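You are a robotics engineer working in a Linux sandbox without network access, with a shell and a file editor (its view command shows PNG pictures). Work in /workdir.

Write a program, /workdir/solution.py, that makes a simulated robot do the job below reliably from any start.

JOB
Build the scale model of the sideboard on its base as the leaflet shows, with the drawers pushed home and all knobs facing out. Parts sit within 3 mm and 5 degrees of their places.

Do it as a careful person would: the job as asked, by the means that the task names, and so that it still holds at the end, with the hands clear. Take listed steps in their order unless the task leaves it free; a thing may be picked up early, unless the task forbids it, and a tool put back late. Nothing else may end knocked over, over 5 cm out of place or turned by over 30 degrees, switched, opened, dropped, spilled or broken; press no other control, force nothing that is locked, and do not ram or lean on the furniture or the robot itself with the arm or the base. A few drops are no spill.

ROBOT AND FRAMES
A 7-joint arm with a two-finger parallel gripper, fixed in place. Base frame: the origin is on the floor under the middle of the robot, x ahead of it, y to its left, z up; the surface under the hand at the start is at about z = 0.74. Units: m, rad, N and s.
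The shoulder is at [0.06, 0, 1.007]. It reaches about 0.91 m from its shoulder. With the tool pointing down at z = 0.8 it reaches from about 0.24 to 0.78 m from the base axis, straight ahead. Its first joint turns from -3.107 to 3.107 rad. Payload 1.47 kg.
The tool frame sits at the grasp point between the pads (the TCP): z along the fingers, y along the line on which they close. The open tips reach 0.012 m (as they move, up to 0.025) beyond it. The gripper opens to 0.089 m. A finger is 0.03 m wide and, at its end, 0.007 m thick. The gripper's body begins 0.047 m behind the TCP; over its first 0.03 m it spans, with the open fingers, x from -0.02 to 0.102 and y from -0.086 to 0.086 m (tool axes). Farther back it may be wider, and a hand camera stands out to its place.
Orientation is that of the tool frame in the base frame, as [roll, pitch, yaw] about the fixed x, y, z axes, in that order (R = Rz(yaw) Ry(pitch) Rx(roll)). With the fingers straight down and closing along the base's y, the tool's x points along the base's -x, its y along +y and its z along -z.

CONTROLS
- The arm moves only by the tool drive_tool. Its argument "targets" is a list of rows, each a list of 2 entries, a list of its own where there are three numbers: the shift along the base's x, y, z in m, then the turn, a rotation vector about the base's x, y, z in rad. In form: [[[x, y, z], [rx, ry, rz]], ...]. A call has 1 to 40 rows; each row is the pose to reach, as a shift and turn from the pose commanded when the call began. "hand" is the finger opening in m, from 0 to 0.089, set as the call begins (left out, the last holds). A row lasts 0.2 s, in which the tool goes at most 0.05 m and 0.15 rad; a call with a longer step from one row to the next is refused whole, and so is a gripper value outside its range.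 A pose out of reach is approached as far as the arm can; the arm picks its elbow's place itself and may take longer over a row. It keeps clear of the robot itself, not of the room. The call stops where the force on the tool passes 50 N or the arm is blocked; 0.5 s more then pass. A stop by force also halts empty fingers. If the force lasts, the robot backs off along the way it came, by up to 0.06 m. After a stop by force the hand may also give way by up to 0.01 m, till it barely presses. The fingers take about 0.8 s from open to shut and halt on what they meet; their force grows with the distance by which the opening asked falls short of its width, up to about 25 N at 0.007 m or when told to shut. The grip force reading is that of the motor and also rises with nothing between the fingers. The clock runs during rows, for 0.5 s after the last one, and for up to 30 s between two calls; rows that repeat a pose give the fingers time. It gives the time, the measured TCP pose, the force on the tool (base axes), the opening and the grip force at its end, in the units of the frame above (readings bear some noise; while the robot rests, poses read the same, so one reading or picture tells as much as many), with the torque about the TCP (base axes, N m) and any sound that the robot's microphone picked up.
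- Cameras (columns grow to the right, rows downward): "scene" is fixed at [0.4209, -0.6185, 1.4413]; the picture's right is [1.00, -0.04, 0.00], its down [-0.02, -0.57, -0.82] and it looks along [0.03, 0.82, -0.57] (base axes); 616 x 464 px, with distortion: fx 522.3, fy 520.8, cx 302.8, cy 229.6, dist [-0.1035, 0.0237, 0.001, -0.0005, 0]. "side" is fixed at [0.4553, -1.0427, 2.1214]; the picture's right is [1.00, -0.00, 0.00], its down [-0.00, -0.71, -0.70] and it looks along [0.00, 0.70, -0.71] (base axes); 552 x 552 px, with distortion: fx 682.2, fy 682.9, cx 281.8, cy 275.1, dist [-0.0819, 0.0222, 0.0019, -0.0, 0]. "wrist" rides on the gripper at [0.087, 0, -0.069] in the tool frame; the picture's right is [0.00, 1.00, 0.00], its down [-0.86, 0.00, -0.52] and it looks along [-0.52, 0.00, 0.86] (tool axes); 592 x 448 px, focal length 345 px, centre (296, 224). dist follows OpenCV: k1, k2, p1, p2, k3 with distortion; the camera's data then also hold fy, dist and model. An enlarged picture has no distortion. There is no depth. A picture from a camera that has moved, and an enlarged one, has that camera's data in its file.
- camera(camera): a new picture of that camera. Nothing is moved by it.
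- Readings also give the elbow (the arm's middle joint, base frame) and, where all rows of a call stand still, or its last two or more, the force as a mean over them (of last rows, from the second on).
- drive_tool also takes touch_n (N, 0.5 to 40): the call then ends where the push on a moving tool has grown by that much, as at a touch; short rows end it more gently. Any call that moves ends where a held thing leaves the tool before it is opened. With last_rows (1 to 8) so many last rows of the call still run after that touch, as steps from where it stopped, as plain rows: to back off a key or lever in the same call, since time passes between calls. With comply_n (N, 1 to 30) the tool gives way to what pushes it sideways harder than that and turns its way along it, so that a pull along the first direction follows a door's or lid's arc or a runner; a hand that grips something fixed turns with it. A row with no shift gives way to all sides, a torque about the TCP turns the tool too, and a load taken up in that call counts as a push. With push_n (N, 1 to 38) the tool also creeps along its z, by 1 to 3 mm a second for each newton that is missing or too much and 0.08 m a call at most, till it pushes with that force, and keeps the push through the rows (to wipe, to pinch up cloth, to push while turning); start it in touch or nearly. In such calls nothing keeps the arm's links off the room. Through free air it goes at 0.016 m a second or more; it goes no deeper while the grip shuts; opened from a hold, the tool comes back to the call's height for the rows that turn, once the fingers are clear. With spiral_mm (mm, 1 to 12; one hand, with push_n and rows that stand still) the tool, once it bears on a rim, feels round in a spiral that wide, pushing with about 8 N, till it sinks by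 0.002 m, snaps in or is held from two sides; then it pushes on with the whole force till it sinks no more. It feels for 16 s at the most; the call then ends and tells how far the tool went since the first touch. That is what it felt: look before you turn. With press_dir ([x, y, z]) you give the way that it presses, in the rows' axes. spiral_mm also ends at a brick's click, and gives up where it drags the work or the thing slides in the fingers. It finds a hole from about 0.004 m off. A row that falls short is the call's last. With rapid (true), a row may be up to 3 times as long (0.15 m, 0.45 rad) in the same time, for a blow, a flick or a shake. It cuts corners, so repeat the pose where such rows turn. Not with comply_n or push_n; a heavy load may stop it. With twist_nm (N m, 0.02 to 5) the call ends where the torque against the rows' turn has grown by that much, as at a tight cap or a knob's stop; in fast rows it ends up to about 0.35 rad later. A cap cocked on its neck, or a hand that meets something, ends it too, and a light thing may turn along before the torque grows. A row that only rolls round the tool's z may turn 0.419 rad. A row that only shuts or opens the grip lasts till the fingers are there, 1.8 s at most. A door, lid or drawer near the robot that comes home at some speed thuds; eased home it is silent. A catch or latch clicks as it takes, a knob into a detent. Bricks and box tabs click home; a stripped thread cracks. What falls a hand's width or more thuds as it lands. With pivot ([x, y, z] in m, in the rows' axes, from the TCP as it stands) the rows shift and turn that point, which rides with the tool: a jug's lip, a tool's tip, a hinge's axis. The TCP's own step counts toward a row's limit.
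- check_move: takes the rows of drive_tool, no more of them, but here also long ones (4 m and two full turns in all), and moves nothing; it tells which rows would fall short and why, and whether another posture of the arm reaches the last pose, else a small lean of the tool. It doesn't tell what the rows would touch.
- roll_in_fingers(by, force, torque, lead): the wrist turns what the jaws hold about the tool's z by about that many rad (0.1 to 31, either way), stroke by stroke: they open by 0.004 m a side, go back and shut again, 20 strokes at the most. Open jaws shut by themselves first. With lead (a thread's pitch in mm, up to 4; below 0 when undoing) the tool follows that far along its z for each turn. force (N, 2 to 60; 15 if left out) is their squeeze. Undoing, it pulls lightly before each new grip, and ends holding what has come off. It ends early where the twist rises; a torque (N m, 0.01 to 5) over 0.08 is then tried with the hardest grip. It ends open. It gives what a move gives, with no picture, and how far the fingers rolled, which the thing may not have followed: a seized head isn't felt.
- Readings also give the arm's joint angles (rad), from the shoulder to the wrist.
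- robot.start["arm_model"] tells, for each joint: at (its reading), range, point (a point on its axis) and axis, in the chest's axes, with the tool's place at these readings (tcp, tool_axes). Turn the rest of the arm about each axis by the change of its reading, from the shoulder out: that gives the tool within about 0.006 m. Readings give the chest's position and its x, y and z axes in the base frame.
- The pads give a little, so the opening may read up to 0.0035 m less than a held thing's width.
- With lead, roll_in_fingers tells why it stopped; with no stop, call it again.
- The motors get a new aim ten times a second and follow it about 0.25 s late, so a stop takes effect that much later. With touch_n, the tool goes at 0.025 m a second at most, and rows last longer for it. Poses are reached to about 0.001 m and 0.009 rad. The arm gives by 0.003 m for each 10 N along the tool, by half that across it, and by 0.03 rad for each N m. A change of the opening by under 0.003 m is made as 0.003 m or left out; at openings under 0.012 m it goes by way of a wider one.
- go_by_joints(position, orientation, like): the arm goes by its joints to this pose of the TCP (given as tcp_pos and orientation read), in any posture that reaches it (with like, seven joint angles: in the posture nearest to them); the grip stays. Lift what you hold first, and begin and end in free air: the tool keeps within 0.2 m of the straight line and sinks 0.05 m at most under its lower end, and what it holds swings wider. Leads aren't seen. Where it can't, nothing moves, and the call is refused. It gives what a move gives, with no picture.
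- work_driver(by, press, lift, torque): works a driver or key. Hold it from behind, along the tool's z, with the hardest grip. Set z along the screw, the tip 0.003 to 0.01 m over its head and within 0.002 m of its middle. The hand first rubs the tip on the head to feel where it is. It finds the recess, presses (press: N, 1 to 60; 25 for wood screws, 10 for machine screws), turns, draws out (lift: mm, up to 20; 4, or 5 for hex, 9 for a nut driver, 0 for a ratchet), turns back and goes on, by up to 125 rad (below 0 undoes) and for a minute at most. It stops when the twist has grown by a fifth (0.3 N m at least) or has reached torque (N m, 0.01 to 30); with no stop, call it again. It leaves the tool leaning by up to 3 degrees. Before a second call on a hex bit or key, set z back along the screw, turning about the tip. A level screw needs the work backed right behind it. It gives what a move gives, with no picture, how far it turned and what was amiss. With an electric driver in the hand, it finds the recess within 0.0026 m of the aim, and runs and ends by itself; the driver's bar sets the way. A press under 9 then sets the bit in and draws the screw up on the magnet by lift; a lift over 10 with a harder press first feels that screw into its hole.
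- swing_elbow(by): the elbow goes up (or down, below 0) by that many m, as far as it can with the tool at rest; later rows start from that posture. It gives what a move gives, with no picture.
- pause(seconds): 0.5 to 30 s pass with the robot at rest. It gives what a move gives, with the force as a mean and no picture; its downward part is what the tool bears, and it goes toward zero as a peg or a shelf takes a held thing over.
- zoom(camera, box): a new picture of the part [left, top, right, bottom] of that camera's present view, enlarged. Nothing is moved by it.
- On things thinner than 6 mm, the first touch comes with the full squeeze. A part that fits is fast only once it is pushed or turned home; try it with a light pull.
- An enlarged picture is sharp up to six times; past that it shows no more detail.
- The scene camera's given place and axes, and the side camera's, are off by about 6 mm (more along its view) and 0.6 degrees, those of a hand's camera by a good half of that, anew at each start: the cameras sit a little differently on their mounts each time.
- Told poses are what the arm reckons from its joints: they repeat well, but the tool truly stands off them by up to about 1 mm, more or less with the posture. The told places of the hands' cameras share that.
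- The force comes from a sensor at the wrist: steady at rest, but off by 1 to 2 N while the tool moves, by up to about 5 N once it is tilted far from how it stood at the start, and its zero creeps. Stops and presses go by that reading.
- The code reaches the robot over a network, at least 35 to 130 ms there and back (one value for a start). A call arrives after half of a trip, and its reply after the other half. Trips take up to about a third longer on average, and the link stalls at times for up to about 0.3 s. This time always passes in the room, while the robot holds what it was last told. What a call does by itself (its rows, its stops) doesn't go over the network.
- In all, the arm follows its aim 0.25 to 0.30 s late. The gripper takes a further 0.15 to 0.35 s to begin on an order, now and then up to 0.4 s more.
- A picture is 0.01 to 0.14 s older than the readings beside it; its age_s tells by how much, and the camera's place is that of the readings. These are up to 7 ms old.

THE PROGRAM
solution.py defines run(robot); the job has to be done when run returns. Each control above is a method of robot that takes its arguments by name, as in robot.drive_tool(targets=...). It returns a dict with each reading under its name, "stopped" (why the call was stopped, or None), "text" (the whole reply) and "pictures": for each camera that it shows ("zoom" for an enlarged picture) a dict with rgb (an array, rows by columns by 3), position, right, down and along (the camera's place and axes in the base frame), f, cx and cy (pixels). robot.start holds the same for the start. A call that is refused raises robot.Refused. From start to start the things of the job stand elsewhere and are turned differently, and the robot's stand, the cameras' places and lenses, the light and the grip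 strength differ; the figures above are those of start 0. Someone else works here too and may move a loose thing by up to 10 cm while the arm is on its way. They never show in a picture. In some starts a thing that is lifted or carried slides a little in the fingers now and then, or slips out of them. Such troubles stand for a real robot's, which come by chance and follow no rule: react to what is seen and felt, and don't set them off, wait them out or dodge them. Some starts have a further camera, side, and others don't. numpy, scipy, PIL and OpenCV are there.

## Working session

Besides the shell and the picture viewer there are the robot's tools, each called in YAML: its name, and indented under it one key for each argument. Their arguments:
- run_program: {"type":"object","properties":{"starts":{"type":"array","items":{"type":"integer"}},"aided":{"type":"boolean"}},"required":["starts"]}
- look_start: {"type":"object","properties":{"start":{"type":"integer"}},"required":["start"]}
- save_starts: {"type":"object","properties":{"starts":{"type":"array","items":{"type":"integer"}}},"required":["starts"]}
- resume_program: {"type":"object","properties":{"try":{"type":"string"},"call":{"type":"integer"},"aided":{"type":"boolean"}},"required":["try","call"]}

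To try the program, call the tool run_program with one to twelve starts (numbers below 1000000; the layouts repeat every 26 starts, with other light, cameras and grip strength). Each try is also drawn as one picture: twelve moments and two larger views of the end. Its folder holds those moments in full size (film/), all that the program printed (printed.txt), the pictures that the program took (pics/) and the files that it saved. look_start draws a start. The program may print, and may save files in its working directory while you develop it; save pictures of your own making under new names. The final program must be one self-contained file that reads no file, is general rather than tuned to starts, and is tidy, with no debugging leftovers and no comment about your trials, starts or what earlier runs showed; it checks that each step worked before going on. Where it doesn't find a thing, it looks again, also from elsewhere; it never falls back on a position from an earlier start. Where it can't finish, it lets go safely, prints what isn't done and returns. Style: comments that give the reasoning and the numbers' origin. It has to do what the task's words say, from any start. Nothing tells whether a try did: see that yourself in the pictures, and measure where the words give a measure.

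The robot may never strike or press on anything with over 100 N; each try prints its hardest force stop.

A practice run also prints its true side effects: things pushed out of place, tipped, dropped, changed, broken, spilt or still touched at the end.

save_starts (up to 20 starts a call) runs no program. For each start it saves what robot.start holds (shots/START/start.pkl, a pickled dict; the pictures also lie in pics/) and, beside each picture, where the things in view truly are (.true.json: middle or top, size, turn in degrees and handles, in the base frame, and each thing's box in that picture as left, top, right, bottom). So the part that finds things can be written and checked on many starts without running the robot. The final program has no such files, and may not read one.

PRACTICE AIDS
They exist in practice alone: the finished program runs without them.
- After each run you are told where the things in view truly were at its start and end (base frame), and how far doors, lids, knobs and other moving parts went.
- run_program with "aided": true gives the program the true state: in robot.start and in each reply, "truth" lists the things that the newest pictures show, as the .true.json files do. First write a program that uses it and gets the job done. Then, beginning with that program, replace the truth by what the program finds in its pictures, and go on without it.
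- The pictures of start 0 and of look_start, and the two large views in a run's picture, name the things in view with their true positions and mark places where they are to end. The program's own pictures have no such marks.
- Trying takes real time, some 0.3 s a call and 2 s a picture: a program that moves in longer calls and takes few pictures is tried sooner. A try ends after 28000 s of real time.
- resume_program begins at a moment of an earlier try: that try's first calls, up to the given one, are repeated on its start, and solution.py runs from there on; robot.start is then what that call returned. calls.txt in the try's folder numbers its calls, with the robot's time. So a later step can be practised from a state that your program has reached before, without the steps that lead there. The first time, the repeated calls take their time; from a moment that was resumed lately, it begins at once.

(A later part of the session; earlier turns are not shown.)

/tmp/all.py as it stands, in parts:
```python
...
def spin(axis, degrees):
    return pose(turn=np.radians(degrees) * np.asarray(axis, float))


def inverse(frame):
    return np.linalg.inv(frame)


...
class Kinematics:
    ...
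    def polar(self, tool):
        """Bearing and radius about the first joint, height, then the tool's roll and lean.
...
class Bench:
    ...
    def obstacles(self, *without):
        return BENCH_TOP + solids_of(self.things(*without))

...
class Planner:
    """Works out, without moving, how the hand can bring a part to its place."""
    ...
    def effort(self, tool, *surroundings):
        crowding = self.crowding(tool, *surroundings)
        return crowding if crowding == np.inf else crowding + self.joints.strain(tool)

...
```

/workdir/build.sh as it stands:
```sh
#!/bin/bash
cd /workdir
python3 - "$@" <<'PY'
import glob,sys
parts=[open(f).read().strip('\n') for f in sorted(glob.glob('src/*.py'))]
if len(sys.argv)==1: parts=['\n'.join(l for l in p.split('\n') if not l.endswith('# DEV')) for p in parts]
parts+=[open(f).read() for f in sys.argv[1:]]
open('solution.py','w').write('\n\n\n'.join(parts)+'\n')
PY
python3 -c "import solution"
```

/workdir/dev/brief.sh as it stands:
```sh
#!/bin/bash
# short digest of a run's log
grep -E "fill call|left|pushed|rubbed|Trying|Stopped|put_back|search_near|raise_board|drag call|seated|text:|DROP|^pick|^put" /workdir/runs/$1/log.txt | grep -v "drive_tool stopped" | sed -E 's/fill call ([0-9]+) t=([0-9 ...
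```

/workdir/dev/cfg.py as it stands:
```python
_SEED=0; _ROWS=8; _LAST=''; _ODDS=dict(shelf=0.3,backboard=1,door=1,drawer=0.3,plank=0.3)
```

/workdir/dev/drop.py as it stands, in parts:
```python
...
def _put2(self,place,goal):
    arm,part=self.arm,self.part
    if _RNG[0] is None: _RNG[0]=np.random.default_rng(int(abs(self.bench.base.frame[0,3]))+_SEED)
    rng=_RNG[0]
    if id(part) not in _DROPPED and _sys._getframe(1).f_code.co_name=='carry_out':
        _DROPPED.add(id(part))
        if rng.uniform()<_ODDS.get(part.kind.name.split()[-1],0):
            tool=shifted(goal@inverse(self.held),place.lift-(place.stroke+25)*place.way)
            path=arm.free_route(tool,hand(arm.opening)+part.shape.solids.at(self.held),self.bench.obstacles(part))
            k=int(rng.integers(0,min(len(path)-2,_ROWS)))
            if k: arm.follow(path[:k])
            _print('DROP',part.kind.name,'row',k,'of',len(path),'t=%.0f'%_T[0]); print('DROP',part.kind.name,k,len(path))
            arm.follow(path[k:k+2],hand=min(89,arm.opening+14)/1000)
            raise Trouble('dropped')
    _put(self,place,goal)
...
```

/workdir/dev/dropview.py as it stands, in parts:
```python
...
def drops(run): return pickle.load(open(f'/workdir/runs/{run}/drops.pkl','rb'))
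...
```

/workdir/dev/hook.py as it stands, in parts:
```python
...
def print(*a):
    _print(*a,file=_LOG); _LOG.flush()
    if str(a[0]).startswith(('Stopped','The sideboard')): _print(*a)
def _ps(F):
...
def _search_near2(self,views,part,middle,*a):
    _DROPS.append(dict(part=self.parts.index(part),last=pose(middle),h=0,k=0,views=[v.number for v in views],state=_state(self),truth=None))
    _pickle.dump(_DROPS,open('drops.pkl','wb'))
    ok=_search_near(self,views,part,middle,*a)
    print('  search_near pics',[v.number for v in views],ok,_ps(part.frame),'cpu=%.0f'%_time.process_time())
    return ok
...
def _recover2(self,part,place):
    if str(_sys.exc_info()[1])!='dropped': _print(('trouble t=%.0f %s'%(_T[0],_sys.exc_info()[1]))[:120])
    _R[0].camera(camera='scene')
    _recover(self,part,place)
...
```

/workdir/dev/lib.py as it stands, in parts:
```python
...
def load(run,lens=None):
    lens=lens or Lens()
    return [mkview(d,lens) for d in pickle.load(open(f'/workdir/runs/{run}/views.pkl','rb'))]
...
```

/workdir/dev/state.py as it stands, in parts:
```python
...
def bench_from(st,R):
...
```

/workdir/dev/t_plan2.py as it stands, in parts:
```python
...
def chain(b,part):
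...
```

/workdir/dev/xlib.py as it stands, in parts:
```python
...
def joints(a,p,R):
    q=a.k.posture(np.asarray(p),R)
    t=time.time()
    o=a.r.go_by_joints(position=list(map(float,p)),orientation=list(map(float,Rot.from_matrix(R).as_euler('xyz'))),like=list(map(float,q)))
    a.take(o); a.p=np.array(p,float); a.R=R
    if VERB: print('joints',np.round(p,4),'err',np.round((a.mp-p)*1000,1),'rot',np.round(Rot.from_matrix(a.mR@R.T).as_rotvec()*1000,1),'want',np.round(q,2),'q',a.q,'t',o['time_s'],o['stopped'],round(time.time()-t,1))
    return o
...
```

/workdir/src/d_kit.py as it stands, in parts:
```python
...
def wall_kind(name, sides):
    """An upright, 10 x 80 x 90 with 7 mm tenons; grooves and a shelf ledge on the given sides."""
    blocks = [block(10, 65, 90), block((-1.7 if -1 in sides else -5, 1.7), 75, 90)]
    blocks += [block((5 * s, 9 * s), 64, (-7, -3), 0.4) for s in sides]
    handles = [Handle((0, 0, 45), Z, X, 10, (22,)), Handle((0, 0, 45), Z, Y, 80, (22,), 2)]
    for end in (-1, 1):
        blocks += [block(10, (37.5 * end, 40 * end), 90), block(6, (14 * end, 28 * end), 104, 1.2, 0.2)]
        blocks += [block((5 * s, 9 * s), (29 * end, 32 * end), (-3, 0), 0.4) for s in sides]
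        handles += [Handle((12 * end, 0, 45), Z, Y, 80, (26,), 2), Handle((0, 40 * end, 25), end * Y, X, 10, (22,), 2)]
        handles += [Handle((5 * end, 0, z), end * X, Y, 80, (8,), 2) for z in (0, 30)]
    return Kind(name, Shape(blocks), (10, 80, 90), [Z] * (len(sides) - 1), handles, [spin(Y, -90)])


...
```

View /workdir/runs/027_start56/film.png

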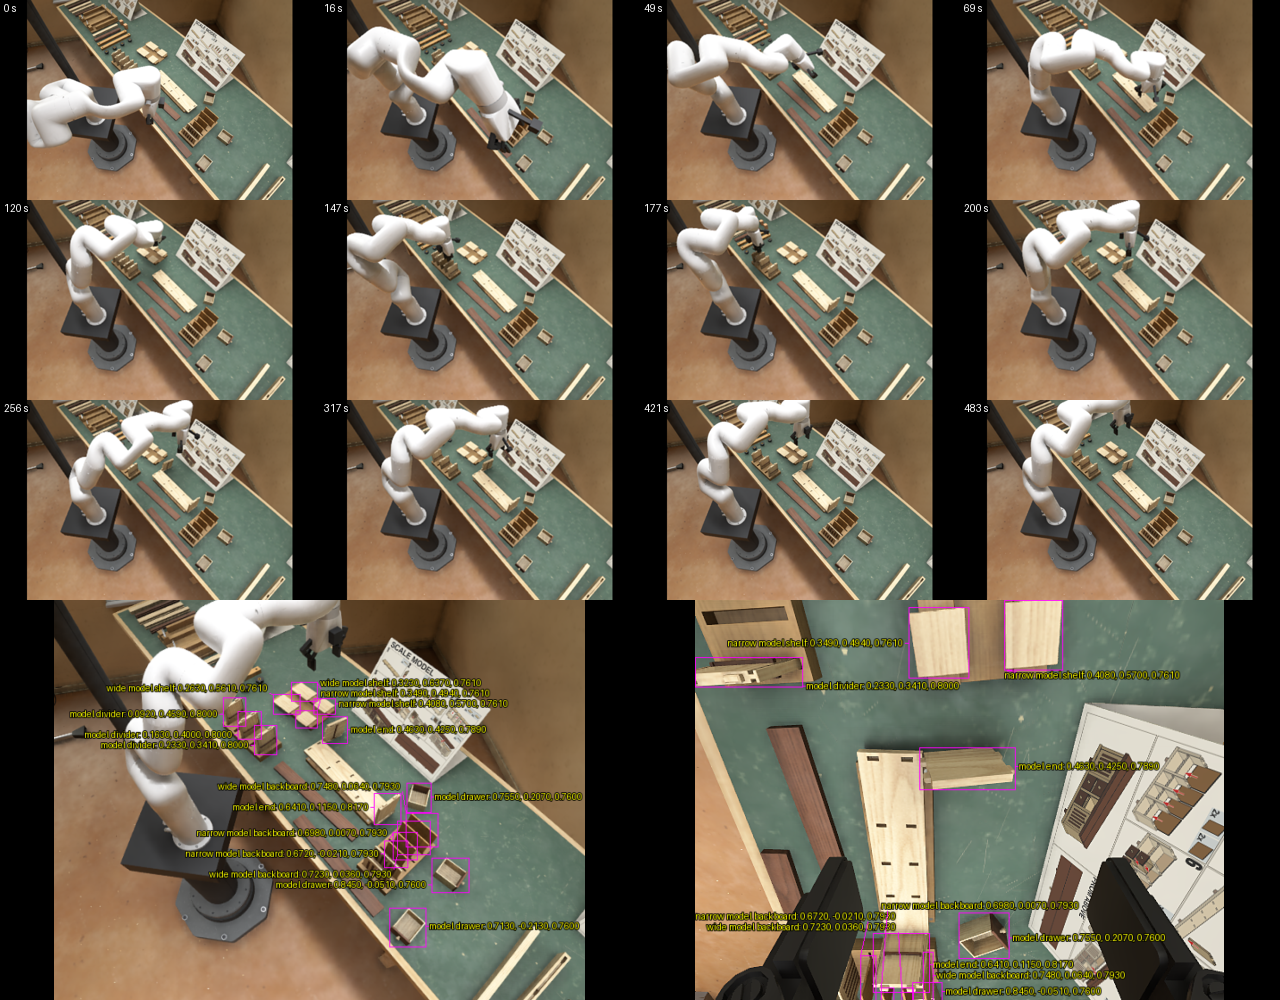

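```bash
cd /workdir && cat dev/state.py | head -40; cat > /tmp/t.py <<'EOF'
from dev.t_plan2 import *
run='027_start56'
R=pickle.load(open(f'runs/{run}/rec.pkl','rb')); D=drops(run); d=D[-1]; b=bench_from(d['state'],R); part=b.parts[d['part']]
np.set_printoptions(precision=2,suppress=True)
print(inverse(b.base.frame)@part.frame); print(b.arm.joints.polar(part.frame)[:2])
pl=Planner(b.arm.joints,b); obs=b.obstacles(part)
ok=[(g,pl.effort(part.frame@g.tool,(g.width,g.opening),obs)) for g in part.kind.grasps]
for g,e in ok:
    if e<np.inf: print(g.point,g.up,g.width,g.depth,round(g.cost,1),round(e,2),b.arm.joints.polar(part.frame@g.tool).round())
EOF
dev/py /tmp/t.py | head -70; sed -n 30,42p runs/027_start56/log.txt | cut -c1-200
```

```text
from dev.rec import *
class FakeArm: pass
def bench_from(st,R):
    b=Bench.__new__(Bench); b.arm=FakeArm(); b.arm.joints=Kinematics(R['start']); b.cameras=[]
    b.green,b.top=st['green'],st['top']; b.fixtures=[]; b.holders=[]; b.parts=[]
    for n,f in st['fixtures']:
        g=globals()[n]
        if isinstance(g,Holder): b.holders.append(Part(g,f))
        else: b.fixtures.append(Thing(g,f))
    b.base=b.fixtures[0]
    for n,f,*r in st['parts']:
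        p=Part(globals()[n],f); p.seated=r[-1]; b.parts.append(p)
    return b
[[   1.      0.     -0.02 -175.58]
 [   0.02   -0.22    0.98   92.46]
 [  -0.     -0.98   -0.22   16.73]
 [   0.      0.      0.      1.  ]]
[ 46.77 586.41]
[  0. -40.  25.] [ 0. -1.  0.] 10 22.0 2.0 0.0 [ 47. 620. 825.  -0.   0.  13.]
[  0. -40.  25.] [ 0. -1.  0.] 10 22.0 2.4 0.0 [ 47. 619. 827.  -0.   0.   5.]
[  0. -40.  25.] [ 0. -1.  0.] 10 22.0 2.4 0.56 [ 47. 622. 827.  -0.   0.  21.]
[  0. -40.  25.] [ 0. -1.  0.] 10 22.0 2.9 0.0 [ 47. 618. 829.  -0.   0.  -5.]
[  0. -40.  25.] [ 0. -1.  0.] 10 22.0 3.5 0.0 [ 47. 616. 830.  -0.  -0. -17.]
[  0. -40.  25.] [ 0. -1.  0.] 10 22.0 4.2 2.94 [ 47. 615. 830.  -0.  -0. -32.]
[  0. -40.  25.] [ 0. -1.  0.] 10 22.0 5.0 6.66 [ 47. 615. 827.  -0.  -0. -47.]
    #21 look_round refine guide pics [36] score 1.00 shown 43 d=(-0.0 0.5 -0.1 | -0.0 0.0 0.0)
    #22 look_round refine guide pics [37] score 0.97 shown 93 d=(-0.1 0.3 0.0 | -0.0 -0.0 0.0)
    #23 look_round refine guide pics [38] score 1.00 shown 51 d=(0.3 0.1 -0.0 | 0.0 0.0 0.0)
    #24 look_at_seat locate END pics [36, 37, 38] score 0.94 shown 408 d=(-0.1 -0.1 -0.0 | -0.1 0.1 -0.1)
  seated: [-0.1 -0.1 -0. ] 0.2 0.94/408 proud 0.1
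fill call 74 t=171 cpu=61: ===== end lens (-6.3 -0.9 -2.2 | -0.2 -0.2 -0.1)
    #25 come_over locate END pics [39] score 0.94 shown 119 d=(0.0 -0.1 -0.1 | -0.1 -0.0 0.0)
pick call 76 t=177 cpu=61: end at (126.1 432.5 799.8 | -0.9 -2.6 -40.1) tilt 3 cost 0.00 w 10 d 22 tool [ 82. 438. 847. -32.  -2.   1.]
put call 80 t=184 cpu=61: (-174.0 0.0 45.0 | -0.0 0.0 0.0) w=9.9 q=[ 0.7  0.1  0.8  2.3 -0.1  0.8  0.7]
Trying again: the end has left the fingers.
find_again call 83 t=190 cpu=61: end at (126.1 432.5 799.8 | -0.9 -2.6 -40.1) spot [397. 361. 849.]
    #26 recognise refine END pics [47, 48, 49] score 0.17 shown 288 d=(-0.2 0.2 -0.0 | 0.1 -0.1 0.1)
  recognised [(0.17, 288, [126.0, 433.0, 800.0]), (0.91, 1484, [462.0, 427.0, 789.0]), (0.91, 1484, [462.0, 427.0, 789.0]), (0.9, 1484, [462.0, 427.0, 789.0])]
```

```bash
cd /workdir && cat dev/t_plan3.py; dev/brief.sh 027_start53 500 TRY; dev/brief.sh 027_start57 500 TRY; dev/brief.sh 027_start1 500 TRY; for s in 1 53 54 55 57 58 61; do dev/brief.sh 027_start$s 400 plank; done
```

```text
# synthetic flat / toppled poses round the holder
from dev.t_plan2 import *
def case(job):
    run,name,seed=job; rng=np.random.default_rng(seed); kind=globals()[name]
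    R=pickle.load(open(f'runs/{run}/rec.pkl','rb')); b=bench_from(R['states'][0],R); pl=Planner(b.arm.joints,b)
    skip=rng.integers(2)
    for place in [p for st in STEPS for p in st]:
        if place.kind is kind:
            if skip==0: break
            skip=0
        p=[p for p in b.parts if p.kind is place.kind and not p.seated][-1]; p.frame,p.seated=place.at(b.base.frame).frame,True
    part=[p for p in b.parts if p.kind is kind and not p.seated][-1]; home=part.frame[:3,3].copy(); holder=b.holder_of(part)
    for _ in range(3000):
        if kind in (END,DIVIDER): rest=spin(Y,rng.choice([-90,90]))
        elif kind is DRAWER: rest=[spin(X,90),spin(X,-90),spin(X,180),spin(Y,90),spin(Y,-90)][rng.integers(5)]
        elif 'shelf' in kind.name: rest=np.eye(4)
        else: rest=spin(X,rng.choice([-90,90]))
        if kind is DOOR and rest[2,1]>0: rest=spin(X,-5.6)@rest
        f=pose(np.r_[home[:2]+rng.normal(0,70,2),0])@spin(Z,rng.uniform(0,360))@resting(kind.shape,rest)
        if holder and holder.solids().gap(Solids(np.eye(3),f[:3,3],(0,0,50)))<-8: f=shifted(f,(holder.solids().span(Z)[1]-TABLE+0.05)*Z)
        if kind.shape.solids.at(f).gap(solids_of(b.things(part)))>0 and b.inside(f[:3,3])>10: break
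    else: return 'no pose',None
    part.frame=f; 
    if DRY: return b,part
    head=f"{run[-2:]} {name} {seed} z{f[2,3]:.0f} r{b.arm.joints.polar(f)[1]:.0f}: "
    out=chain(b,part)
    if out.startswith('NONE'):
        step=next(st for st in STEPS if any(p.kind is kind for p in st)); n=0
        for place in step:
            if any(p.seated and distance(p.frame,place.at(b.base.frame).frame)<1 for p in b.parts): continue
            c=[p for p in b.parts if p.kind is place.kind and not p.seated and p is not part]
            if c: c[0].frame,c[0].seated=place.at(b.base.frame).frame,True; n+=1
        if n: out='later: '+chain(b,part)
    return head+out,0
DRY=False
RUNS=['017_start7','017_start8','017_start9','017_start10','012_start1','012_start2','012_start3','012_start4','012_start5','012_start6']
def txt(job): return case(job)[0]
if __name__=='__main__':
    n=int(sys.argv[1])
    J=[(RUNS[s%10],name,s) for name in sys.argv[2:] for s in range(n)]
    with mp.Pool(2) as p:
        for o in p.imap(txt,J,1): print(o,flush=True)
[540] top plank:;drag@544 top plank by [-21. -21. 0.] turn 0;pick@556 tilt 0 cost 1.00 w 42 d 4;TRY: the part slipped out of the fingers.; found@248 True 316.7 331.3 745.7 ;pick@583 tilt 0 cost 1.00 w 42 d 4;put; left 0.0 short 4.5; pushed 0.2 True;seat 1.3 0.88/183 proud 0.4;
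[449] drawer:;pick@452 tilt 0 cost 0.00 w 5 d 12;put;TRY: the part slipped out of the fingers.; found@189 True 344.8 -416.3 760.6 ;pick@478 tilt 0 cost 0.00 w 5 d 12;put; left -2.0;seat 0.6 0.83/174 proud 0.4
[424] drawer:;pick@426 tilt 0 cost 1.50 w 5 d 12;TRY: the fingers did not close on the drawer.; found@189 True 908.1 141.0 760.7 ;pick@456 tilt 0 cost 3.25 w 3 d 15;put; left 0.0;pick@476 tilt 0 cost 0.00 w 5 d 12;put; left -2.0;seat 0.4 0.96/178 proud 0.4
[540] top plank:;pick@546 tilt 0 cost 0.00 w 42 d 9;put; left 5.3 push [ 0.6 1.4 -4.4]; left 0.0 short 1.5; pushed -0.1 True;seat 0.4 0.98/216 proud 0.5
[575] top plank:;drag@579 top plank by [-21. -21. 0.] turn 0;pick@591 tilt 0 cost 1.00 w 42 d 4;put; left 0.0 short 5.0; pushed 0.1 True;seat 0.5 0.94/166 proud 0.1;
[513] top plank:;pick@517 tilt 0 cost 0.00 w 42 d 9;put; left -0.3;seat 0.2 0.93/206 proud 0.1
[540] top plank:;drag@544 top plank by [-21. -21. 0.] turn 0;pick@556 tilt 0 cost 1.00 w 42 d 4;TRY: the part slipped out of the fingers.; found@248 True 316.7 331.3 745.7 ;pick@583 tilt 0 cost 1.00 w 42 d 4;put; left 0.0 short 4.5; pushed 0.2 True;seat 1.3 0.88/183 proud 0.4;
[593] top plank:;pick@597 tilt 0 cost 0.00 w 42 d 9;put; left 6.2 push [ 0.8 -0.1 -4.3]; left 6.2 short 1.0; left 6.5 push [-0. 1. -4.5]; left 6.7 push [ 0.1 1.1 -4.6]; left 6.8 push [-0. 1.1 -4.6]; left 0.0 short 1.0; pushed 0.9 True;seat 0.3 0.97/217 proud 1.4
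[638] top plank:;drag@642 top plank by [-33. -30. 0.] turn 0;pick@650 tilt 0 cost 1.00 w 42 d 4;put; left 1.5 push [ 0.5 -0.7 -3.1]; left 0.0 short 5.0; pushed 0.7 True;seat 0.4 0.93/219 proud 1.0;
[488] top plank:;pick@492 tilt 0 cost 0.00 w 42 d 9;put; left 0.0 short 0.5;seat 0.6 0.88/205 proud 0.5
[514] top plank:;drag@518 top plank by [-45. 1. 0.] turn 0;pick@530 tilt 0 cost 1.00 w 42 d 4;put; left 0.0 short 4.5; pushed 0.4 True;seat 0.5 0.86/212 proud 0.1;
[543] top plank:;pick@547 tilt 0 cost 0.00 w 42 d 9;put; left 5.5 push [ 0.3 1.3 -4.6]; left 5.3 push [ 0.6 1.6 -4.9]; left 5.3 push [ 0.5 1.5 -5.1]; left 5.3 push [-0. 1.2 -4.9]; left 5.3 short 1.0; left 3.6 push [-0.3 1.4 -2.9]; left 0.0 short 0.5;seat 0.6 0.91/154 proud 0.5
[589] top plank:;drag@594 top plank by [-45. -1. 0.] turn 0;pick@606 tilt 0 cost 1.00 w 42 d 4;put; left 0.0 short 3.0; pushed -2.0 True;seat 0.4 0.93/116 proud -1.0;
[508] top plank:;pick@513 tilt 0 cost 0.00 w 42 d 9;put; left 5.0 push [ 0.1 1.4 -4.3]; left 0.0 short 1.0;seat 0.4 0.95/193 proud 0.5
[538] top plank:;drag@543 top plank by [-20. -22. 0.] turn 0;pick@555 tilt 0 cost 1.00 w 42 d 4;put; left 0.0 short 5.5; pushed 0.1 True;seat 0.3 0.88/195 proud 0.2;
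[484] top plank:;pick@489 tilt 0 cost 0.00 w 42 d 9;put; left 0.0 short 1.0; pushed 0.3 True;seat 0.2 0.87/211 proud 0.4
[514] top plank:;drag@518 top plank by [-21. -21. 0.] turn 0;pick@526 tilt 0 cost 1.00 w 42 d 4;put; left 0.0 short 4.5; pushed 0.3 True;seat 0.5 0.80/202 proud 0.4;
```

```bash
cd /workdir && cat > /tmp/e.py <<'EOF'
from dev.ed import *
sub(D,"handles, [spin(Y, -90)])","handles, [spin(Y, -90), spin(X, 90), spin(X, -90)][:4 - len(sides)])")
EOF
PYTHONPATH=. python3 /tmp/e.py; ./build.sh; cat > dev/t_case.py <<'EOF'
# plan chain for the last state of recorded searches: RUN[:k]
from dev.t_plan2 import *
def go(a):
    run,k=a; R=pickle.load(open(f'runs/{run}/rec.pkl','rb')); d=drops(run)[k]; b=bench_from(d['state'],R); part=b.parts[d['part']]
    if d.get('found') is not None: part.frame=d['found']
    return f'{run}:{k} {part.kind.name} z{part.frame[2,3]:.0f} up {part.frame[2,:3].round(2)}: '+chain(b,part)
if __name__=='__main__':
    J=[(a.split(':')[0],int(k)) for a in sys.argv[1:] for k in (a.split(':')[1].split(',') if ':' in a else [-1])]
    with mp.Pool(2) as p:
        for o in p.imap(go,J,1): print(o,flush=True)
EOF
sed -i "s/    print('  search_near pics',/    _DROPS[-1]['found']=part.frame if ok else None; _pickle.dump(_DROPS,open('drops.pkl','wb'))\n    print('  search_near pics',/" dev/hook.py
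dev/py -m dev.t_case 027_start56; sed -i 's/if kind in (END,DIVIDER): rest=spin(Y,rng.choice(\[-90,90\]))/if kind in (END,DIVIDER): rest=spin([X,Y][rng.integers(2)],rng.choice([-90,90]))/' dev/t_plan3.py; time dev/py -m dev.t_plan3 14 END DIVIDER
```

```text
027_start56:-1 end z789 up [-0.   -0.98 -0.22]: lying d22 c2.0 13>0 9s | place d22 c5.0 60>30 0s
t7 END 0 z780 r481: place d22 c2.2 45>45 0s
t8 END 1 z780 r480: stage d22 c4.2 45>45 0s | place d22 c0.0 0>0 0s
t9 END 2 z805 r511: place d22 c3.5 30>60 0s
10 END 3 z745 r567: place d8 c4.2 45>45 0s
t1 END 4 z749 r632: NONE 12s
t2 END 5 z805 r483: NONE 8s
t3 END 6 z805 r395: place d22 c2.2 45>45 0s
t4 END 7 z805 r368: stage d22 c3.5 30>60 0s | place d22 c0.0 0>0 0s
t5 END 8 z780 r359: place d22 c1.5 60>30 0s
t6 END 9 z780 r628: lying d22 c2.0 0>0 12s | place d22 c1.5 60>30 0s
t7 END 10 z804 r375: drag 160/0 5s | stage d22 c3.5 30>60 0s | place d22 c0.0 0>0 0s
t8 END 11 z780 r332: stage d22 c3.5 30>60 0s | place d22 c0.0 0>0 0s
t9 END 12 z749 r622: place d8 c3.5 30>60 0s
10 END 13 z780 r544: place d22 c1.5 60>30 0s
t7 DIVIDER 0 z773 r431: lying d8 c2.0 0>0 3s | place d8 c5.0 60>30 0s
t8 DIVIDER 1 z805 r404: place d22 c3.5 30>60 0s
t9 DIVIDER 2 z774 r446: stage d8 c3.5 30>60 0s | place d22 c0.0 0>0 0s
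10 DIVIDER 3 z805 r519: place d22 c4.2 45>45 0s
t1 DIVIDER 4 z749 r606: stage d8 c3.5 30>60 0s | place d22 c0.0 0>0 0s
t2 DIVIDER 5 z805 r417: place d22 c5.0 60>30 0s
t3 DIVIDER 6 z805 r349: place d22 c3.5 30>60 0s
t4 DIVIDER 7 z774 r447: stage d8 c3.5 30>60 0s | place d22 c0.0 0>0 0s
t5 DIVIDER 8 z805 r495: place d22 c1.5 60>30 0s
t6 DIVIDER 9 z780 r598: stage d22 c3.5 30>60 0s | place d22 c0.0 0>0 0s
t7 DIVIDER 10 z773 r423: place d8 c4.2 45>45 0s
t8 DIVIDER 11 z805 r409: place d22 c2.2 45>45 0s
t9 DIVIDER 12 z805 r495: place d22 c4.2 45>45 0s
10 DIVIDER 13 z749 r562: later: lying d8 c2.9 18>18 4s | stage d8 c4.2 45>45 0s | place d22 c0.0 0>0 0s
real	0m34.072s
user	0m55.725s
sys	0m0.362s
```

```bash
cd /workdir && echo "_SEED=1; _ROWS=13; _LAST='shelf'; _ODDS=dict(end=1,divider=0.7,shelf=0.5)" > dev/cfg.py && sed -i "s/_print('DROP',part.kind.name,'row',k,'of',len(path),'t=%.0f'%_T\[0\]); //" dev/drop.py && sed -i "s/    if str(_sys.exc_info()\[1\])!='dropped': _print/    if 0: _print/; s/startswith(('Stopped','The sideboard')): _print(\*a)/startswith(('Stopped','The sideboard')): _print(str(a[0])[:90])/" dev/hook.py && ./build.sh dev/hook.py dev/cfg.py dev/drop.py
```

```text
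(no output)
```

run_program:
  starts: [52,56,59,60,62,63]

```text
start 52: the program ran to its end; ended at 627 s after 223 calls; force stops 0; side effects: none; picture: runs/028_start52/film.png
truly, at the start (base frame, m): model end middle [-0.001, 0.512, 0.8], turned -50.0 degrees; model divider middle [-0.03, 0.547, 0.8], turned -50.0 degrees; model divider middle [0.029, 0.476, 0.8], turned -50.0 degrees; model divider middle [0.089, 0.406, 0.8], turned -50.0 degrees; model end middle [0.059, 0.441, 0.8], turned 130.0 degrees; wide model shelf middle [0.105, 0.662, 0.761], turned -65.0 degrees; wide model backboard middle [0.622, 0.127, 0.793], turned -47.0 degrees; narrow model shelf middle [0.151, 0.563, 0.761], turned -65.0 degrees; narrow model backboard middle [0.566, 0.076, 0.793], turned -47.0 degrees; narrow model shelf middle [0.238, 0.603, 0.761], turned -65.0 degrees; narrow model backboard middle [0.594, 0.101, 0.793], turned -47.0 degrees; wide model shelf middle [0.192, 0.702, 0.761], turned -65.0 degrees; wide model backboard middle [0.65, 0.153, 0.793], turned -47.0 degrees; model drawer middle [0.705, -0.038, 0.76], turned -101.0 degrees; model drawer middle [0.824, 0.173, 0.76], turned 14.0 degrees; model drawer middle [0.609, 0.307, 0.76], turned 51.0 degrees
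truly, at the end (base frame, m): model end middle [0.055, 0.559, 0.762], turned -148.0 degrees; model divider middle [-0.03, 0.546, 0.8], turned -50.0 degrees; model divider middle [0.032, 0.472, 0.8], turned -50.0 degrees; model divider middle [0.09, 0.404, 0.8], turned -50.0 degrees; model end middle [0.174, 0.497, 0.757], turned 118.0 degrees; wide model shelf middle [0.105, 0.662, 0.761], turned -65.0 degrees; wide model backboard middle [0.622, 0.127, 0.793], turned -47.0 degrees; narrow model shelf middle [0.141, 0.565, 0.761], turned -53.0 degrees; narrow model backboard middle [0.566, 0.076, 0.793], turned -47.0 degrees; narrow model shelf middle [0.238, 0.603, 0.761], turned -65.0 degrees; narrow model backboard middle [0.594, 0.101, 0.793], turned -47.0 degrees; wide model shelf middle [0.192, 0.702, 0.761], turned -65.0 degrees; wide model backboard middle [0.65, 0.153, 0.793], turned -47.0 degrees; model drawer middle [0.705, -0.038, 0.76], turned -101.0 degrees; model drawer middle [0.824, 0.173, 0.76], turned 14.0 degrees; model drawer middle [0.609, 0.307, 0.76], turned 51.0 degrees
Stopped: no end can be taken so that it goes in its place. Not in place: end, end, divider
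end t=626 cpu=537

start 56: the program ran to its end; ended at 1504 s after 615 calls; force stops 0; side effects: none; picture: runs/028_start56/film.png
truly, at the start (base frame, m): model end middle [0.127, 0.43, 0.8], turned -40.0 degrees; model divider middle [0.092, 0.459, 0.8], turned -40.0 degrees; model divider middle [0.163, 0.4, 0.8], turned -40.0 degrees; model divider middle [0.233, 0.341, 0.8], turned -40.0 degrees; model end middle [0.198, 0.37, 0.8], turned 140.0 degrees; wide model shelf middle [0.263, 0.561, 0.761], turned -38.0 degrees; wide model backboard middle [0.723, 0.036, 0.793], turned -42.0 degrees; narrow model shelf middle [0.349, 0.494, 0.761], turned -38.0 degrees; narrow model backboard middle [0.672, -0.021, 0.793], turned -42.0 degrees; narrow model shelf middle [0.408, 0.57, 0.761], turned -38.0 degrees; narrow model backboard middle [0.698, 0.007, 0.793], turned -42.0 degrees; wide model shelf middle [0.323, 0.637, 0.761], turned -38.0 degrees; wide model backboard middle [0.748, 0.064, 0.793], turned -42.0 degrees; model drawer middle [0.845, -0.051, 0.76], turned 55.0 degrees; model drawer middle [0.713, -0.213, 0.76], turned -38.0 degrees; model drawer middle [0.755, 0.207, 0.76], turned 167.0 degrees
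truly, at the end (base frame, m): model end middle [0.406, 0.351, 0.842], turned -45.0 degrees; model divider middle [0.37, 0.381, 0.838], turned -45.0 degrees; model divider middle [0.431, 0.321, 0.839], turned -45.0 degrees; model divider middle [0.497, 0.257, 0.839], turned -45.0 degrees; model end middle [0.546, 0.214, 0.762], turned 54.0 degrees; wide model shelf middle [0.263, 0.561, 0.761], turned -38.0 degrees; wide model backboard middle [0.723, 0.036, 0.793], turned -42.0 degrees; narrow model shelf middle [0.349, 0.494, 0.761], turned -38.0 degrees; narrow model backboard middle [0.672, -0.021, 0.793], turned -42.0 degrees; narrow model shelf middle [0.408, 0.57, 0.761], turned -38.0 degrees; narrow model backboard middle [0.698, 0.007, 0.793], turned -42.0 degrees; wide model shelf middle [0.323, 0.637, 0.761], turned -38.0 degrees; wide model backboard middle [0.748, 0.064, 0.793], turned -42.0 degrees; model drawer middle [0.845, -0.051, 0.76], turned 55.0 degrees; model drawer middle [0.713, -0.213, 0.76], turned -38.0 degrees; model drawer middle [0.755, 0.207, 0.76], turned 167.0 degrees
Stopped: the end is lost. Not in place: end, end, divider, divider, divider, wide shelf, w
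end t=1504 cpu=798

start 59: the program ran to its end; ended at 1000 s after 517 calls; force stops 0; side effects: none; picture: runs/028_start59/film.png
truly, at the start (base frame, m): model end middle [0.121, 0.438, 0.8], turned -50.0 degrees; model divider middle [0.092, 0.473, 0.8], turned -50.0 degrees; model divider middle [0.151, 0.402, 0.8], turned -50.0 degrees; model divider middle [0.21, 0.332, 0.8], turned -50.0 degrees; model end middle [0.181, 0.367, 0.8], turned 130.0 degrees; wide model shelf middle [0.268, 0.524, 0.761], turned -22.0 degrees; wide model backboard middle [0.712, 0.015, 0.793], turned -41.0 degrees; narrow model shelf middle [0.369, 0.484, 0.761], turned -22.0 degrees; narrow model backboard middle [0.663, -0.042, 0.793], turned -41.0 degrees; narrow model shelf middle [0.405, 0.572, 0.761], turned -22.0 degrees; narrow model backboard middle [0.687, -0.013, 0.793], turned -41.0 degrees; wide model shelf middle [0.304, 0.613, 0.761], turned -22.0 degrees; wide model backboard middle [0.737, 0.044, 0.793], turned -41.0 degrees; model drawer middle [0.744, -0.22, 0.76], turned -116.0 degrees; model drawer middle [0.824, -0.09, 0.76], turned -50.0 degrees; model drawer middle [0.879, 0.041, 0.76], turned 85.0 degrees
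truly, at the end (base frame, m): model end middle [0.398, 0.358, 0.817], turned -45.0 degrees; model divider middle [0.469, 0.288, 0.817], turned -45.0 degrees; model divider middle [0.52, 0.237, 0.817], turned -45.0 degrees; model divider middle [0.571, 0.186, 0.817], turned -45.0 degrees; model end middle [0.642, 0.115, 0.817], turned 135.0 degrees; wide model shelf middle [0.432, 0.324, 0.817], turned -45.0 degrees; wide model backboard middle [0.712, 0.015, 0.793], turned -41.0 degrees; narrow model shelf middle [0.494, 0.262, 0.817], turned -45.0 degrees; narrow model backboard middle [0.663, -0.042, 0.793], turned -41.0 degrees; narrow model shelf middle [0.546, 0.211, 0.817], turned -45.0 degrees; narrow model backboard middle [0.687, -0.013, 0.793], turned -41.0 degrees; wide model shelf middle [0.607, 0.15, 0.817], turned -45.0 degrees; wide model backboard middle [0.737, 0.044, 0.793], turned -41.0 degrees; model drawer middle [0.744, -0.22, 0.76], turned -116.0 degrees; model drawer middle [0.824, -0.09, 0.76], turned -50.0 degrees; model drawer middle [0.879, 0.041, 0.76], turned 85.0 degrees
Stopped: enough. Not in place: narrow shelf, wide backboard, wide backboard, narrow backbo
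end t=1000 cpu=427

start 60: the program ran to its end; ended at 3074 s after 1835 calls; force stops 0; side effects: none; picture: runs/028_start60/film.png
truly, at the start (base frame, m): model end middle [0.089, 0.427, 0.8], turned -39.0 degrees; model divider middle [0.054, 0.455, 0.8], turned -39.0 degrees; model divider middle [0.126, 0.398, 0.8], turned -39.0 degrees; model divider middle [0.197, 0.34, 0.8], turned -39.0 degrees; model end middle [0.162, 0.369, 0.8], turned 141.0 degrees; wide model shelf middle [0.218, 0.552, 0.761], turned -17.0 degrees; wide model backboard middle [0.711, 0.104, 0.793], turned -50.0 degrees; narrow model shelf middle [0.322, 0.52, 0.761], turned -17.0 degrees; narrow model backboard middle [0.653, 0.055, 0.793], turned -50.0 degrees; narrow model shelf middle [0.349, 0.612, 0.761], turned -17.0 degrees; narrow model backboard middle [0.682, 0.079, 0.793], turned -50.0 degrees; wide model shelf middle [0.245, 0.644, 0.761], turned -17.0 degrees; wide model backboard middle [0.74, 0.129, 0.793], turned -50.0 degrees; model drawer middle [0.838, -0.148, 0.76], turned -49.0 degrees; model drawer middle [0.654, -0.128, 0.76], turned -53.0 degrees; model drawer middle [0.919, 0.13, 0.76], turned -98.0 degrees
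truly, at the end (base frame, m): model end middle [0.363, 0.395, 0.817], turned -45.0 degrees; model divider middle [0.535, 0.222, 0.817], turned -45.0 degrees; model divider middle [0.434, 0.324, 0.817], turned -45.0 degrees; model divider middle [0.484, 0.273, 0.817], turned -45.0 degrees; model end middle [0.606, 0.151, 0.817], turned 135.0 degrees; wide model shelf middle [0.571, 0.186, 0.817], turned -45.0 degrees; wide model backboard middle [0.711, 0.104, 0.793], turned -50.0 degrees; narrow model shelf middle [0.568, 0.553, 0.745], turned -102.0 degrees; narrow model backboard middle [0.653, 0.055, 0.793], turned -50.0 degrees; narrow model shelf middle [0.51, 0.247, 0.817], turned -45.0 degrees; narrow model backboard middle [0.682, 0.079, 0.793], turned -50.0 degrees; wide model shelf middle [0.242, 0.647, 0.761], turned -17.0 degrees; wide model backboard middle [0.74, 0.129, 0.793], turned -50.0 degrees; model drawer middle [0.838, -0.148, 0.76], turned -49.0 degrees; model drawer middle [0.654, -0.128, 0.76], turned -53.0 degrees; model drawer middle [0.919, 0.13, 0.76], turned -98.0 degrees
Stopped: the wide shelf does not go in. Not in place: wide shelf, narrow shelf, wide backb
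end t=3074 cpu=914

start 62: the program ran to its end; ended at 2394 s after 1273 calls; force stops 0; side effects: none; picture: runs/028_start62/film.png
truly, at the start (base frame, m): model end middle [0.043, 0.585, 0.8], turned -61.0 degrees; model divider middle [0.021, 0.625, 0.8], turned -61.0 degrees; model divider middle [0.065, 0.545, 0.8], turned -61.0 degrees; model divider middle [0.11, 0.464, 0.8], turned -61.0 degrees; model end middle [0.088, 0.504, 0.8], turned 119.0 degrees; wide model shelf middle [0.118, 0.705, 0.761], turned -41.0 degrees; wide model backboard middle [0.613, 0.155, 0.793], turned -56.0 degrees; narrow model shelf middle [0.2, 0.633, 0.761], turned -41.0 degrees; narrow model backboard middle [0.55, 0.112, 0.793], turned -56.0 degrees; narrow model shelf middle [0.263, 0.705, 0.761], turned -41.0 degrees; narrow model backboard middle [0.582, 0.133, 0.793], turned -56.0 degrees; wide model shelf middle [0.181, 0.777, 0.761], turned -41.0 degrees; wide model backboard middle [0.644, 0.176, 0.793], turned -56.0 degrees; model drawer middle [0.698, -0.002, 0.76], turned 132.0 degrees; model drawer middle [0.79, 0.084, 0.76], turned 44.0 degrees; model drawer middle [0.801, 0.342, 0.76], turned -92.0 degrees
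truly, at the end (base frame, m): model end middle [0.295, 0.538, 0.82], turned -45.0 degrees; model divider middle [0.366, 0.468, 0.82], turned -45.0 degrees; model divider middle [0.418, 0.418, 0.82], turned -45.0 degrees; model divider middle [0.469, 0.367, 0.82], turned 135.0 degrees; model end middle [0.54, 0.297, 0.82], turned 135.0 degrees; wide model shelf middle [0.506, 0.332, 0.82], turned 135.0 degrees; wide model backboard middle [0.613, 0.155, 0.793], turned -56.0 degrees; narrow model shelf middle [0.392, 0.443, 0.82], turned -44.0 degrees; narrow model backboard middle [0.55, 0.112, 0.793], turned -56.0 degrees; narrow model shelf middle [0.444, 0.393, 0.82], turned -45.0 degrees; narrow model backboard middle [0.582, 0.133, 0.793], turned -56.0 degrees; wide model shelf middle [0.323, 0.624, 0.743], turned 71.0 degrees; wide model backboard middle [0.644, 0.176, 0.793], turned -56.0 degrees; model drawer middle [0.698, -0.002, 0.76], turned 132.0 degrees; model drawer middle [0.79, 0.084, 0.76], turned 44.0 degrees; model drawer middle [0.801, 0.342, 0.76], turned -92.0 degrees
Stopped: there is no free way for the hand. Not in place: wide shelf, wide backboard, wide
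end t=2394 cpu=722

start 63: the program ran to its end; ended at 1086 s after 461 calls; force stops 0; side effects: none; picture: runs/028_start63/film.png
truly, at the start (base frame, m): model end middle [0.351, 0.313, 0.8], turned -96.0 degrees; model divider middle [0.356, 0.359, 0.8], turned -96.0 degrees; model divider middle [0.347, 0.267, 0.8], turned -96.0 degrees; model divider middle [0.337, 0.176, 0.8], turned -96.0 degrees; model end middle [0.342, 0.221, 0.8], turned 84.0 degrees; wide model shelf middle [0.493, 0.305, 0.761], turned -84.0 degrees; wide model backboard middle [0.446, -0.392, 0.793], turned -100.0 degrees; narrow model shelf middle [0.504, 0.197, 0.761], turned -84.0 degrees; narrow model backboard middle [0.371, -0.379, 0.793], turned -100.0 degrees; narrow model shelf middle [0.599, 0.207, 0.761], turned -84.0 degrees; narrow model backboard middle [0.408, -0.386, 0.793], turned -100.0 degrees; wide model shelf middle [0.588, 0.315, 0.761], turned -84.0 degrees; wide model backboard middle [0.483, -0.399, 0.793], turned -100.0 degrees; model drawer middle [0.586, -0.626, 0.76], turned -90.0 degrees; model drawer middle [0.411, -0.53, 0.76], turned 103.0 degrees; model drawer middle [0.645, -0.507, 0.76], turned -78.0 degrees
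truly, at the end (base frame, m): model end middle [0.485, 0.072, 0.817], turned -90.0 degrees; model divider middle [0.485, -0.1, 0.817], turned -90.0 degrees; model divider middle [0.468, 0.142, 0.757], turned 6.0 degrees; model divider middle [0.485, -0.171, 0.817], turned -90.0 degrees; model end middle [0.485, -0.272, 0.817], turned 90.0 degrees; wide model shelf middle [0.493, 0.305, 0.761], turned -84.0 degrees; wide model backboard middle [0.446, -0.392, 0.793], turned -100.0 degrees; narrow model shelf middle [0.544, 0.202, 0.756], turned -85.0 degrees; narrow model backboard middle [0.371, -0.379, 0.793], turned -100.0 degrees; narrow model shelf middle [0.599, 0.207, 0.761], turned -84.0 degrees; narrow model backboard middle [0.408, -0.386, 0.793], turned -100.0 degrees; wide model shelf middle [0.588, 0.315, 0.761], turned -84.0 degrees; wide model backboard middle [0.483, -0.399, 0.793], turned -100.0 degrees; model drawer middle [0.586, -0.626, 0.76], turned -90.0 degrees; model drawer middle [0.411, -0.53, 0.76], turned 103.0 degrees; model drawer middle [0.645, -0.507, 0.76], turned -78.0 degrees
Stopped: no divider can be taken so that it goes in its place. Not in place: divider, wide
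end t=1086 cpu=628
```

```bash
cd /workdir; for s in 56 62; do echo "== $s"; dev/brief.sh 028_start$s 1500; done
```

```text
== 56
;[52] end:;pick@54 tilt 3 cost 0.00 w 10 d 22;DROP end 10 25; call 60 t=153 text: heard: thud;TRY: dropped.; found@30 True 468.3 282.8 777.0 ;pick@81 tilt 90 cost 3.50 w 80 d 8;put;TRY: the end does not sit in the hand as it should.;put_back@93 ;put; found@47 False 467.9 283.4 768.1 ; found@70 False 467.9 283.4 768.1 ; found@93 False 275.2 580.6 750.7 ; found@116 False 275.3 580.5 750.8 
[256] end:;pick@258 tilt 3 cost 0.00 w 10 d 22;DROP end 3 17;TRY: dropped.; found@127 True 122.7 433.6 799.8 ;pick@284 tilt 8 cost 0.00 w 10 d 22;put;TRY: the end has left the fingers.; found@147 False 122.5 433.7 799.8 ; found@170 False 122.5 433.7 799.8 ; found@193 False 122.5 433.7 799.8 ; found@216 False 122.5 433.7 799.8 
[457] end:;TRY: the end is not where it was.; found@227 False 122.5 433.7 799.8 ; found@250 False 122.5 433.7 799.8 ; found@273 False 122.5 433.7 799.8 ; found@296 False 122.5 433.7 799.8 ;Stopped: the end is lost. Not in place: end, end, divider, divider, divider, wide shelf, wide shelf, narrow shelf, narrow shelf, wide backboard, wide backboard, narrow backboard, narrow backboard, drawer, drawer, drawer, door, door, top plank, top plank.;
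== 62
;[55] end:;pick@57 tilt 3 cost 0.00 w 10 d 22;DROP end 7 22; call 63 t=169 text: heard: thud;TRY: dropped.; found@30 False 89.2 502.2 800.5 ; found@53 False 89.1 502.1 800.1 ; found@76 True 224.3 350.8 755.5 ;pick@175 tilt 90 cost 4.25 w 80 d 8;put; call 182 t=460 text: out of reach, approached as far as the arm can: row 16 (row 16: joint 7 at its end (1 is at the shoulder); short by 0.017 m and 0.105 rad); call 183 t=462 text: out of reach, approached as far as the arm can: row 2 (row 2: joint 6, 7 at its end (1 is at the shoulder); short by 0.031 m and 0.017 rad); call 184 t=464 text: out of reach, approached as far as the arm can: row 1 (row 1: joint 7 at its end (1 is at the shoulder); short by 0.018 m and 0.122 rad);TRY: the arm stopped on its way: out of reach.; call 186 t=466 text: out of reach, approached as far as the arm can: row 7 (row 7: joint 7 at its end (1 is at the shoulder); short by 0.005 m and 0.0 rad); call 190 t=471 text: out of reach, approached as far as the arm can: row 2 (row 2: joint 6, 7 at its end (1 is at the shoulder); short by 0.041 m and 0.0 rad); found@87 True 438.8 279.7 768.9 ;pick@210 tilt 100 cost 3.50 w 80 d 8;put; left 0.4;seat 0.2 0.92/397 proud 0.0
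[230] end:;pick@232 tilt 3 cost 0.00 w 10 d 22;DROP end 9 16; call 238 t=582 text: heard: thud;TRY: dropped.; found@108 True 287.6 526.4 780.9 ;pick@261 tilt 85 cost 3.50 w 80 d 26;put; left 0.4;seat 0.4 0.82/479 proud -0.0
[282] divider:;pick@284 tilt 0 cost 0.00 w 10 d 22;DROP divider 1 16;TRY: dropped.; found@129 True 108.8 463.2 800.1 ;pick@310 tilt 0 cost 0.00 w 10 d 22;put; left 0.1;seat 0.1 0.88/525 proud 0.1
[330] divider:;pick@334 tilt 0 cost 0.00 w 10 d 22;put; left 5.0 push [-0.6 0.1 0. ]; left 0.4;seat 0.2 0.89/506 proud 0.1
[357] divider:;pick@359 tilt 0 cost 0.00 w 10 d 22;put; left 5.5 push [ 0.1 -0.4 -0.1]; left 5.5 push [-0.4 -0.1 -0.2]; left 0.1;seat 0.1 0.89/502 proud 0.1
[385] wide shelf:;pick@387 tilt 0 cost 0.00 w 56 d 10;put; left 9.8 push [ 0.1 1.1 -3.4]; left 9.8 push [ 0.4 0.8 -3.3]; left 9.9 push [ 0.6 1.2 -3.3]; left 9.7 push [ 0.1 -0. -3.3]; left 9.7; left 9.5 push [ 0.3 0.6 -3.3]; left 9.5; left 9.6 push [ 0. 1.2 -3.3]; left 9.4 push [ 0.1 1. -3.1]; left 9.4 push [ 0.4 1. -3.3]; left 9.5 push [ 0.1 -0. -3.2]; left 9.5; left 9.9 push [ 0.3 0.2 -3.3]; left 9.9; left 9.9 push [ 0.2 0.9 -3.2]; left 9.7 push [-0. 0.8 -3. ]; left 9.7; left 10.6 push [ 0.6 1. -3.1]; left 10.1 push [ 0.4 1. -2.9]; left 10.2 push [ 0.5 0.8 -2.7]; left 9.8 push [ 0.3 0.3 -3.2]; left 9.8;TRY: the wide shelf does not go in.;put_back@469 ;put; left 1.2; found@197 True 117.7 707.3 761.1 ;pick@501 tilt 0 cost 0.00 w 56 d 10;put; left 10.1 push [ 0.1 0.7 -3.1]; left 10.1; left 10.0 push [ 1.1 0.7 -3.6]; left 9.8 push [ 0.4 0.3 -3. ]; left 9.8; left 9.8 push [ 0.5 1.6 -3.8]; left 9.6 push [ 0.7 0.6 -3.6]; left 9.3 push [ 0.4 1.5 -3.9]; left 9.3 push [ 0. 1.3 -3.9]; left 9.3; left 10.2 push [ 0.7 0.8 -3.6]; left 9.9 push [ 0.5 1.2 -3.4]; left 10.2 push [ 0.4 0.8 -3.5]; left 10.1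 push [ 0.2 -0.1 -3.7]; left 10.1; left 10.0 push [ 0.8 1.6 -3.9]; left 9.8 push [ 0.3 1.1 -3.7]; left 9.9 push [ 0.3 1.2 -3.7]; left 9.4 push [ 0.4 1.2 -3.8]; left 9.4; left 9.8 push [ 0.4 1.1 -3.5]; left 9.7 push [ 0.5 0.2 -3.3]; left 9.7;TRY: the wide shelf does not go in.;put_back@596 ;put; left -3.5; call 618 t=1166 text: out of reach, approached as far as the arm can: row 8 (row 8: joint
[966] wide shelf:;pick@968 tilt 0 cost 0.00 w 56 d 10;put; left 0.0;seat 0.5 0.94/85 proud -0.2
[989] narrow shelf:;pick@991 tilt 0 cost 0.00 w 56 d 10;put; left 0.2;seat 0.3 0.98/42 proud 0.3;seat 0.4 0.99/103 proud 0.3
[1016] narrow shelf:;pick@1019 tilt 0 cost 0.90 w 56 d 10;put; left 0.5;seat 0.2 1.00/33 proud -0.7;seat 0.4 1.00/98 proud 0.5
[1044] wide shelf:;pick@1046 tilt 0 cost 4.90 w 56 d 11;DROP wide shelf 11 18;TRY: dropped.; found@411 True 320.2 619.9 744.1 ;pick@1073 tilt 1 cost 1.40 w 56 d 5;put;TRY: there is no free way for the hand.;put_back@1081 ;put; left -3.5; found@428 True 322.1 623.0 743.8 ;pick@1112 tilt 180 cost 1.40 w 56 d 5;put;TRY: there is no free way for the hand.;put_back@1120 ;put; left 0.2; found@445 True 322.6 624.0 743.9 ;pick@1151 tilt 180 cost 1.40 w 56 d 5;put;TRY: there is no free way for the hand.;put_back@1159 ;put; left -0.0; found@462 True 323.2 623.9 743.8 ;pick@1190 tilt 180 cost 1.40 w 56 d 5;put;TRY: there is no free way for the hand.;put_back@1198 ;put; left -3.5; found@479 True 323.7 624.2 744.0 ;pick@1229 tilt 1 cost 1.40 w 56 d 5;put;TRY: there is no free way for the hand.;put_back@1237 ;put; found@496 True 323.9 624.0 743.9 ;Stopped: there is no free way for the hand. Not in place: wide shelf, wide backboard, wide backboard, narrow backboard, narrow backboard, drawer, drawer, drawer, door, door, top plank, top plank.;
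```

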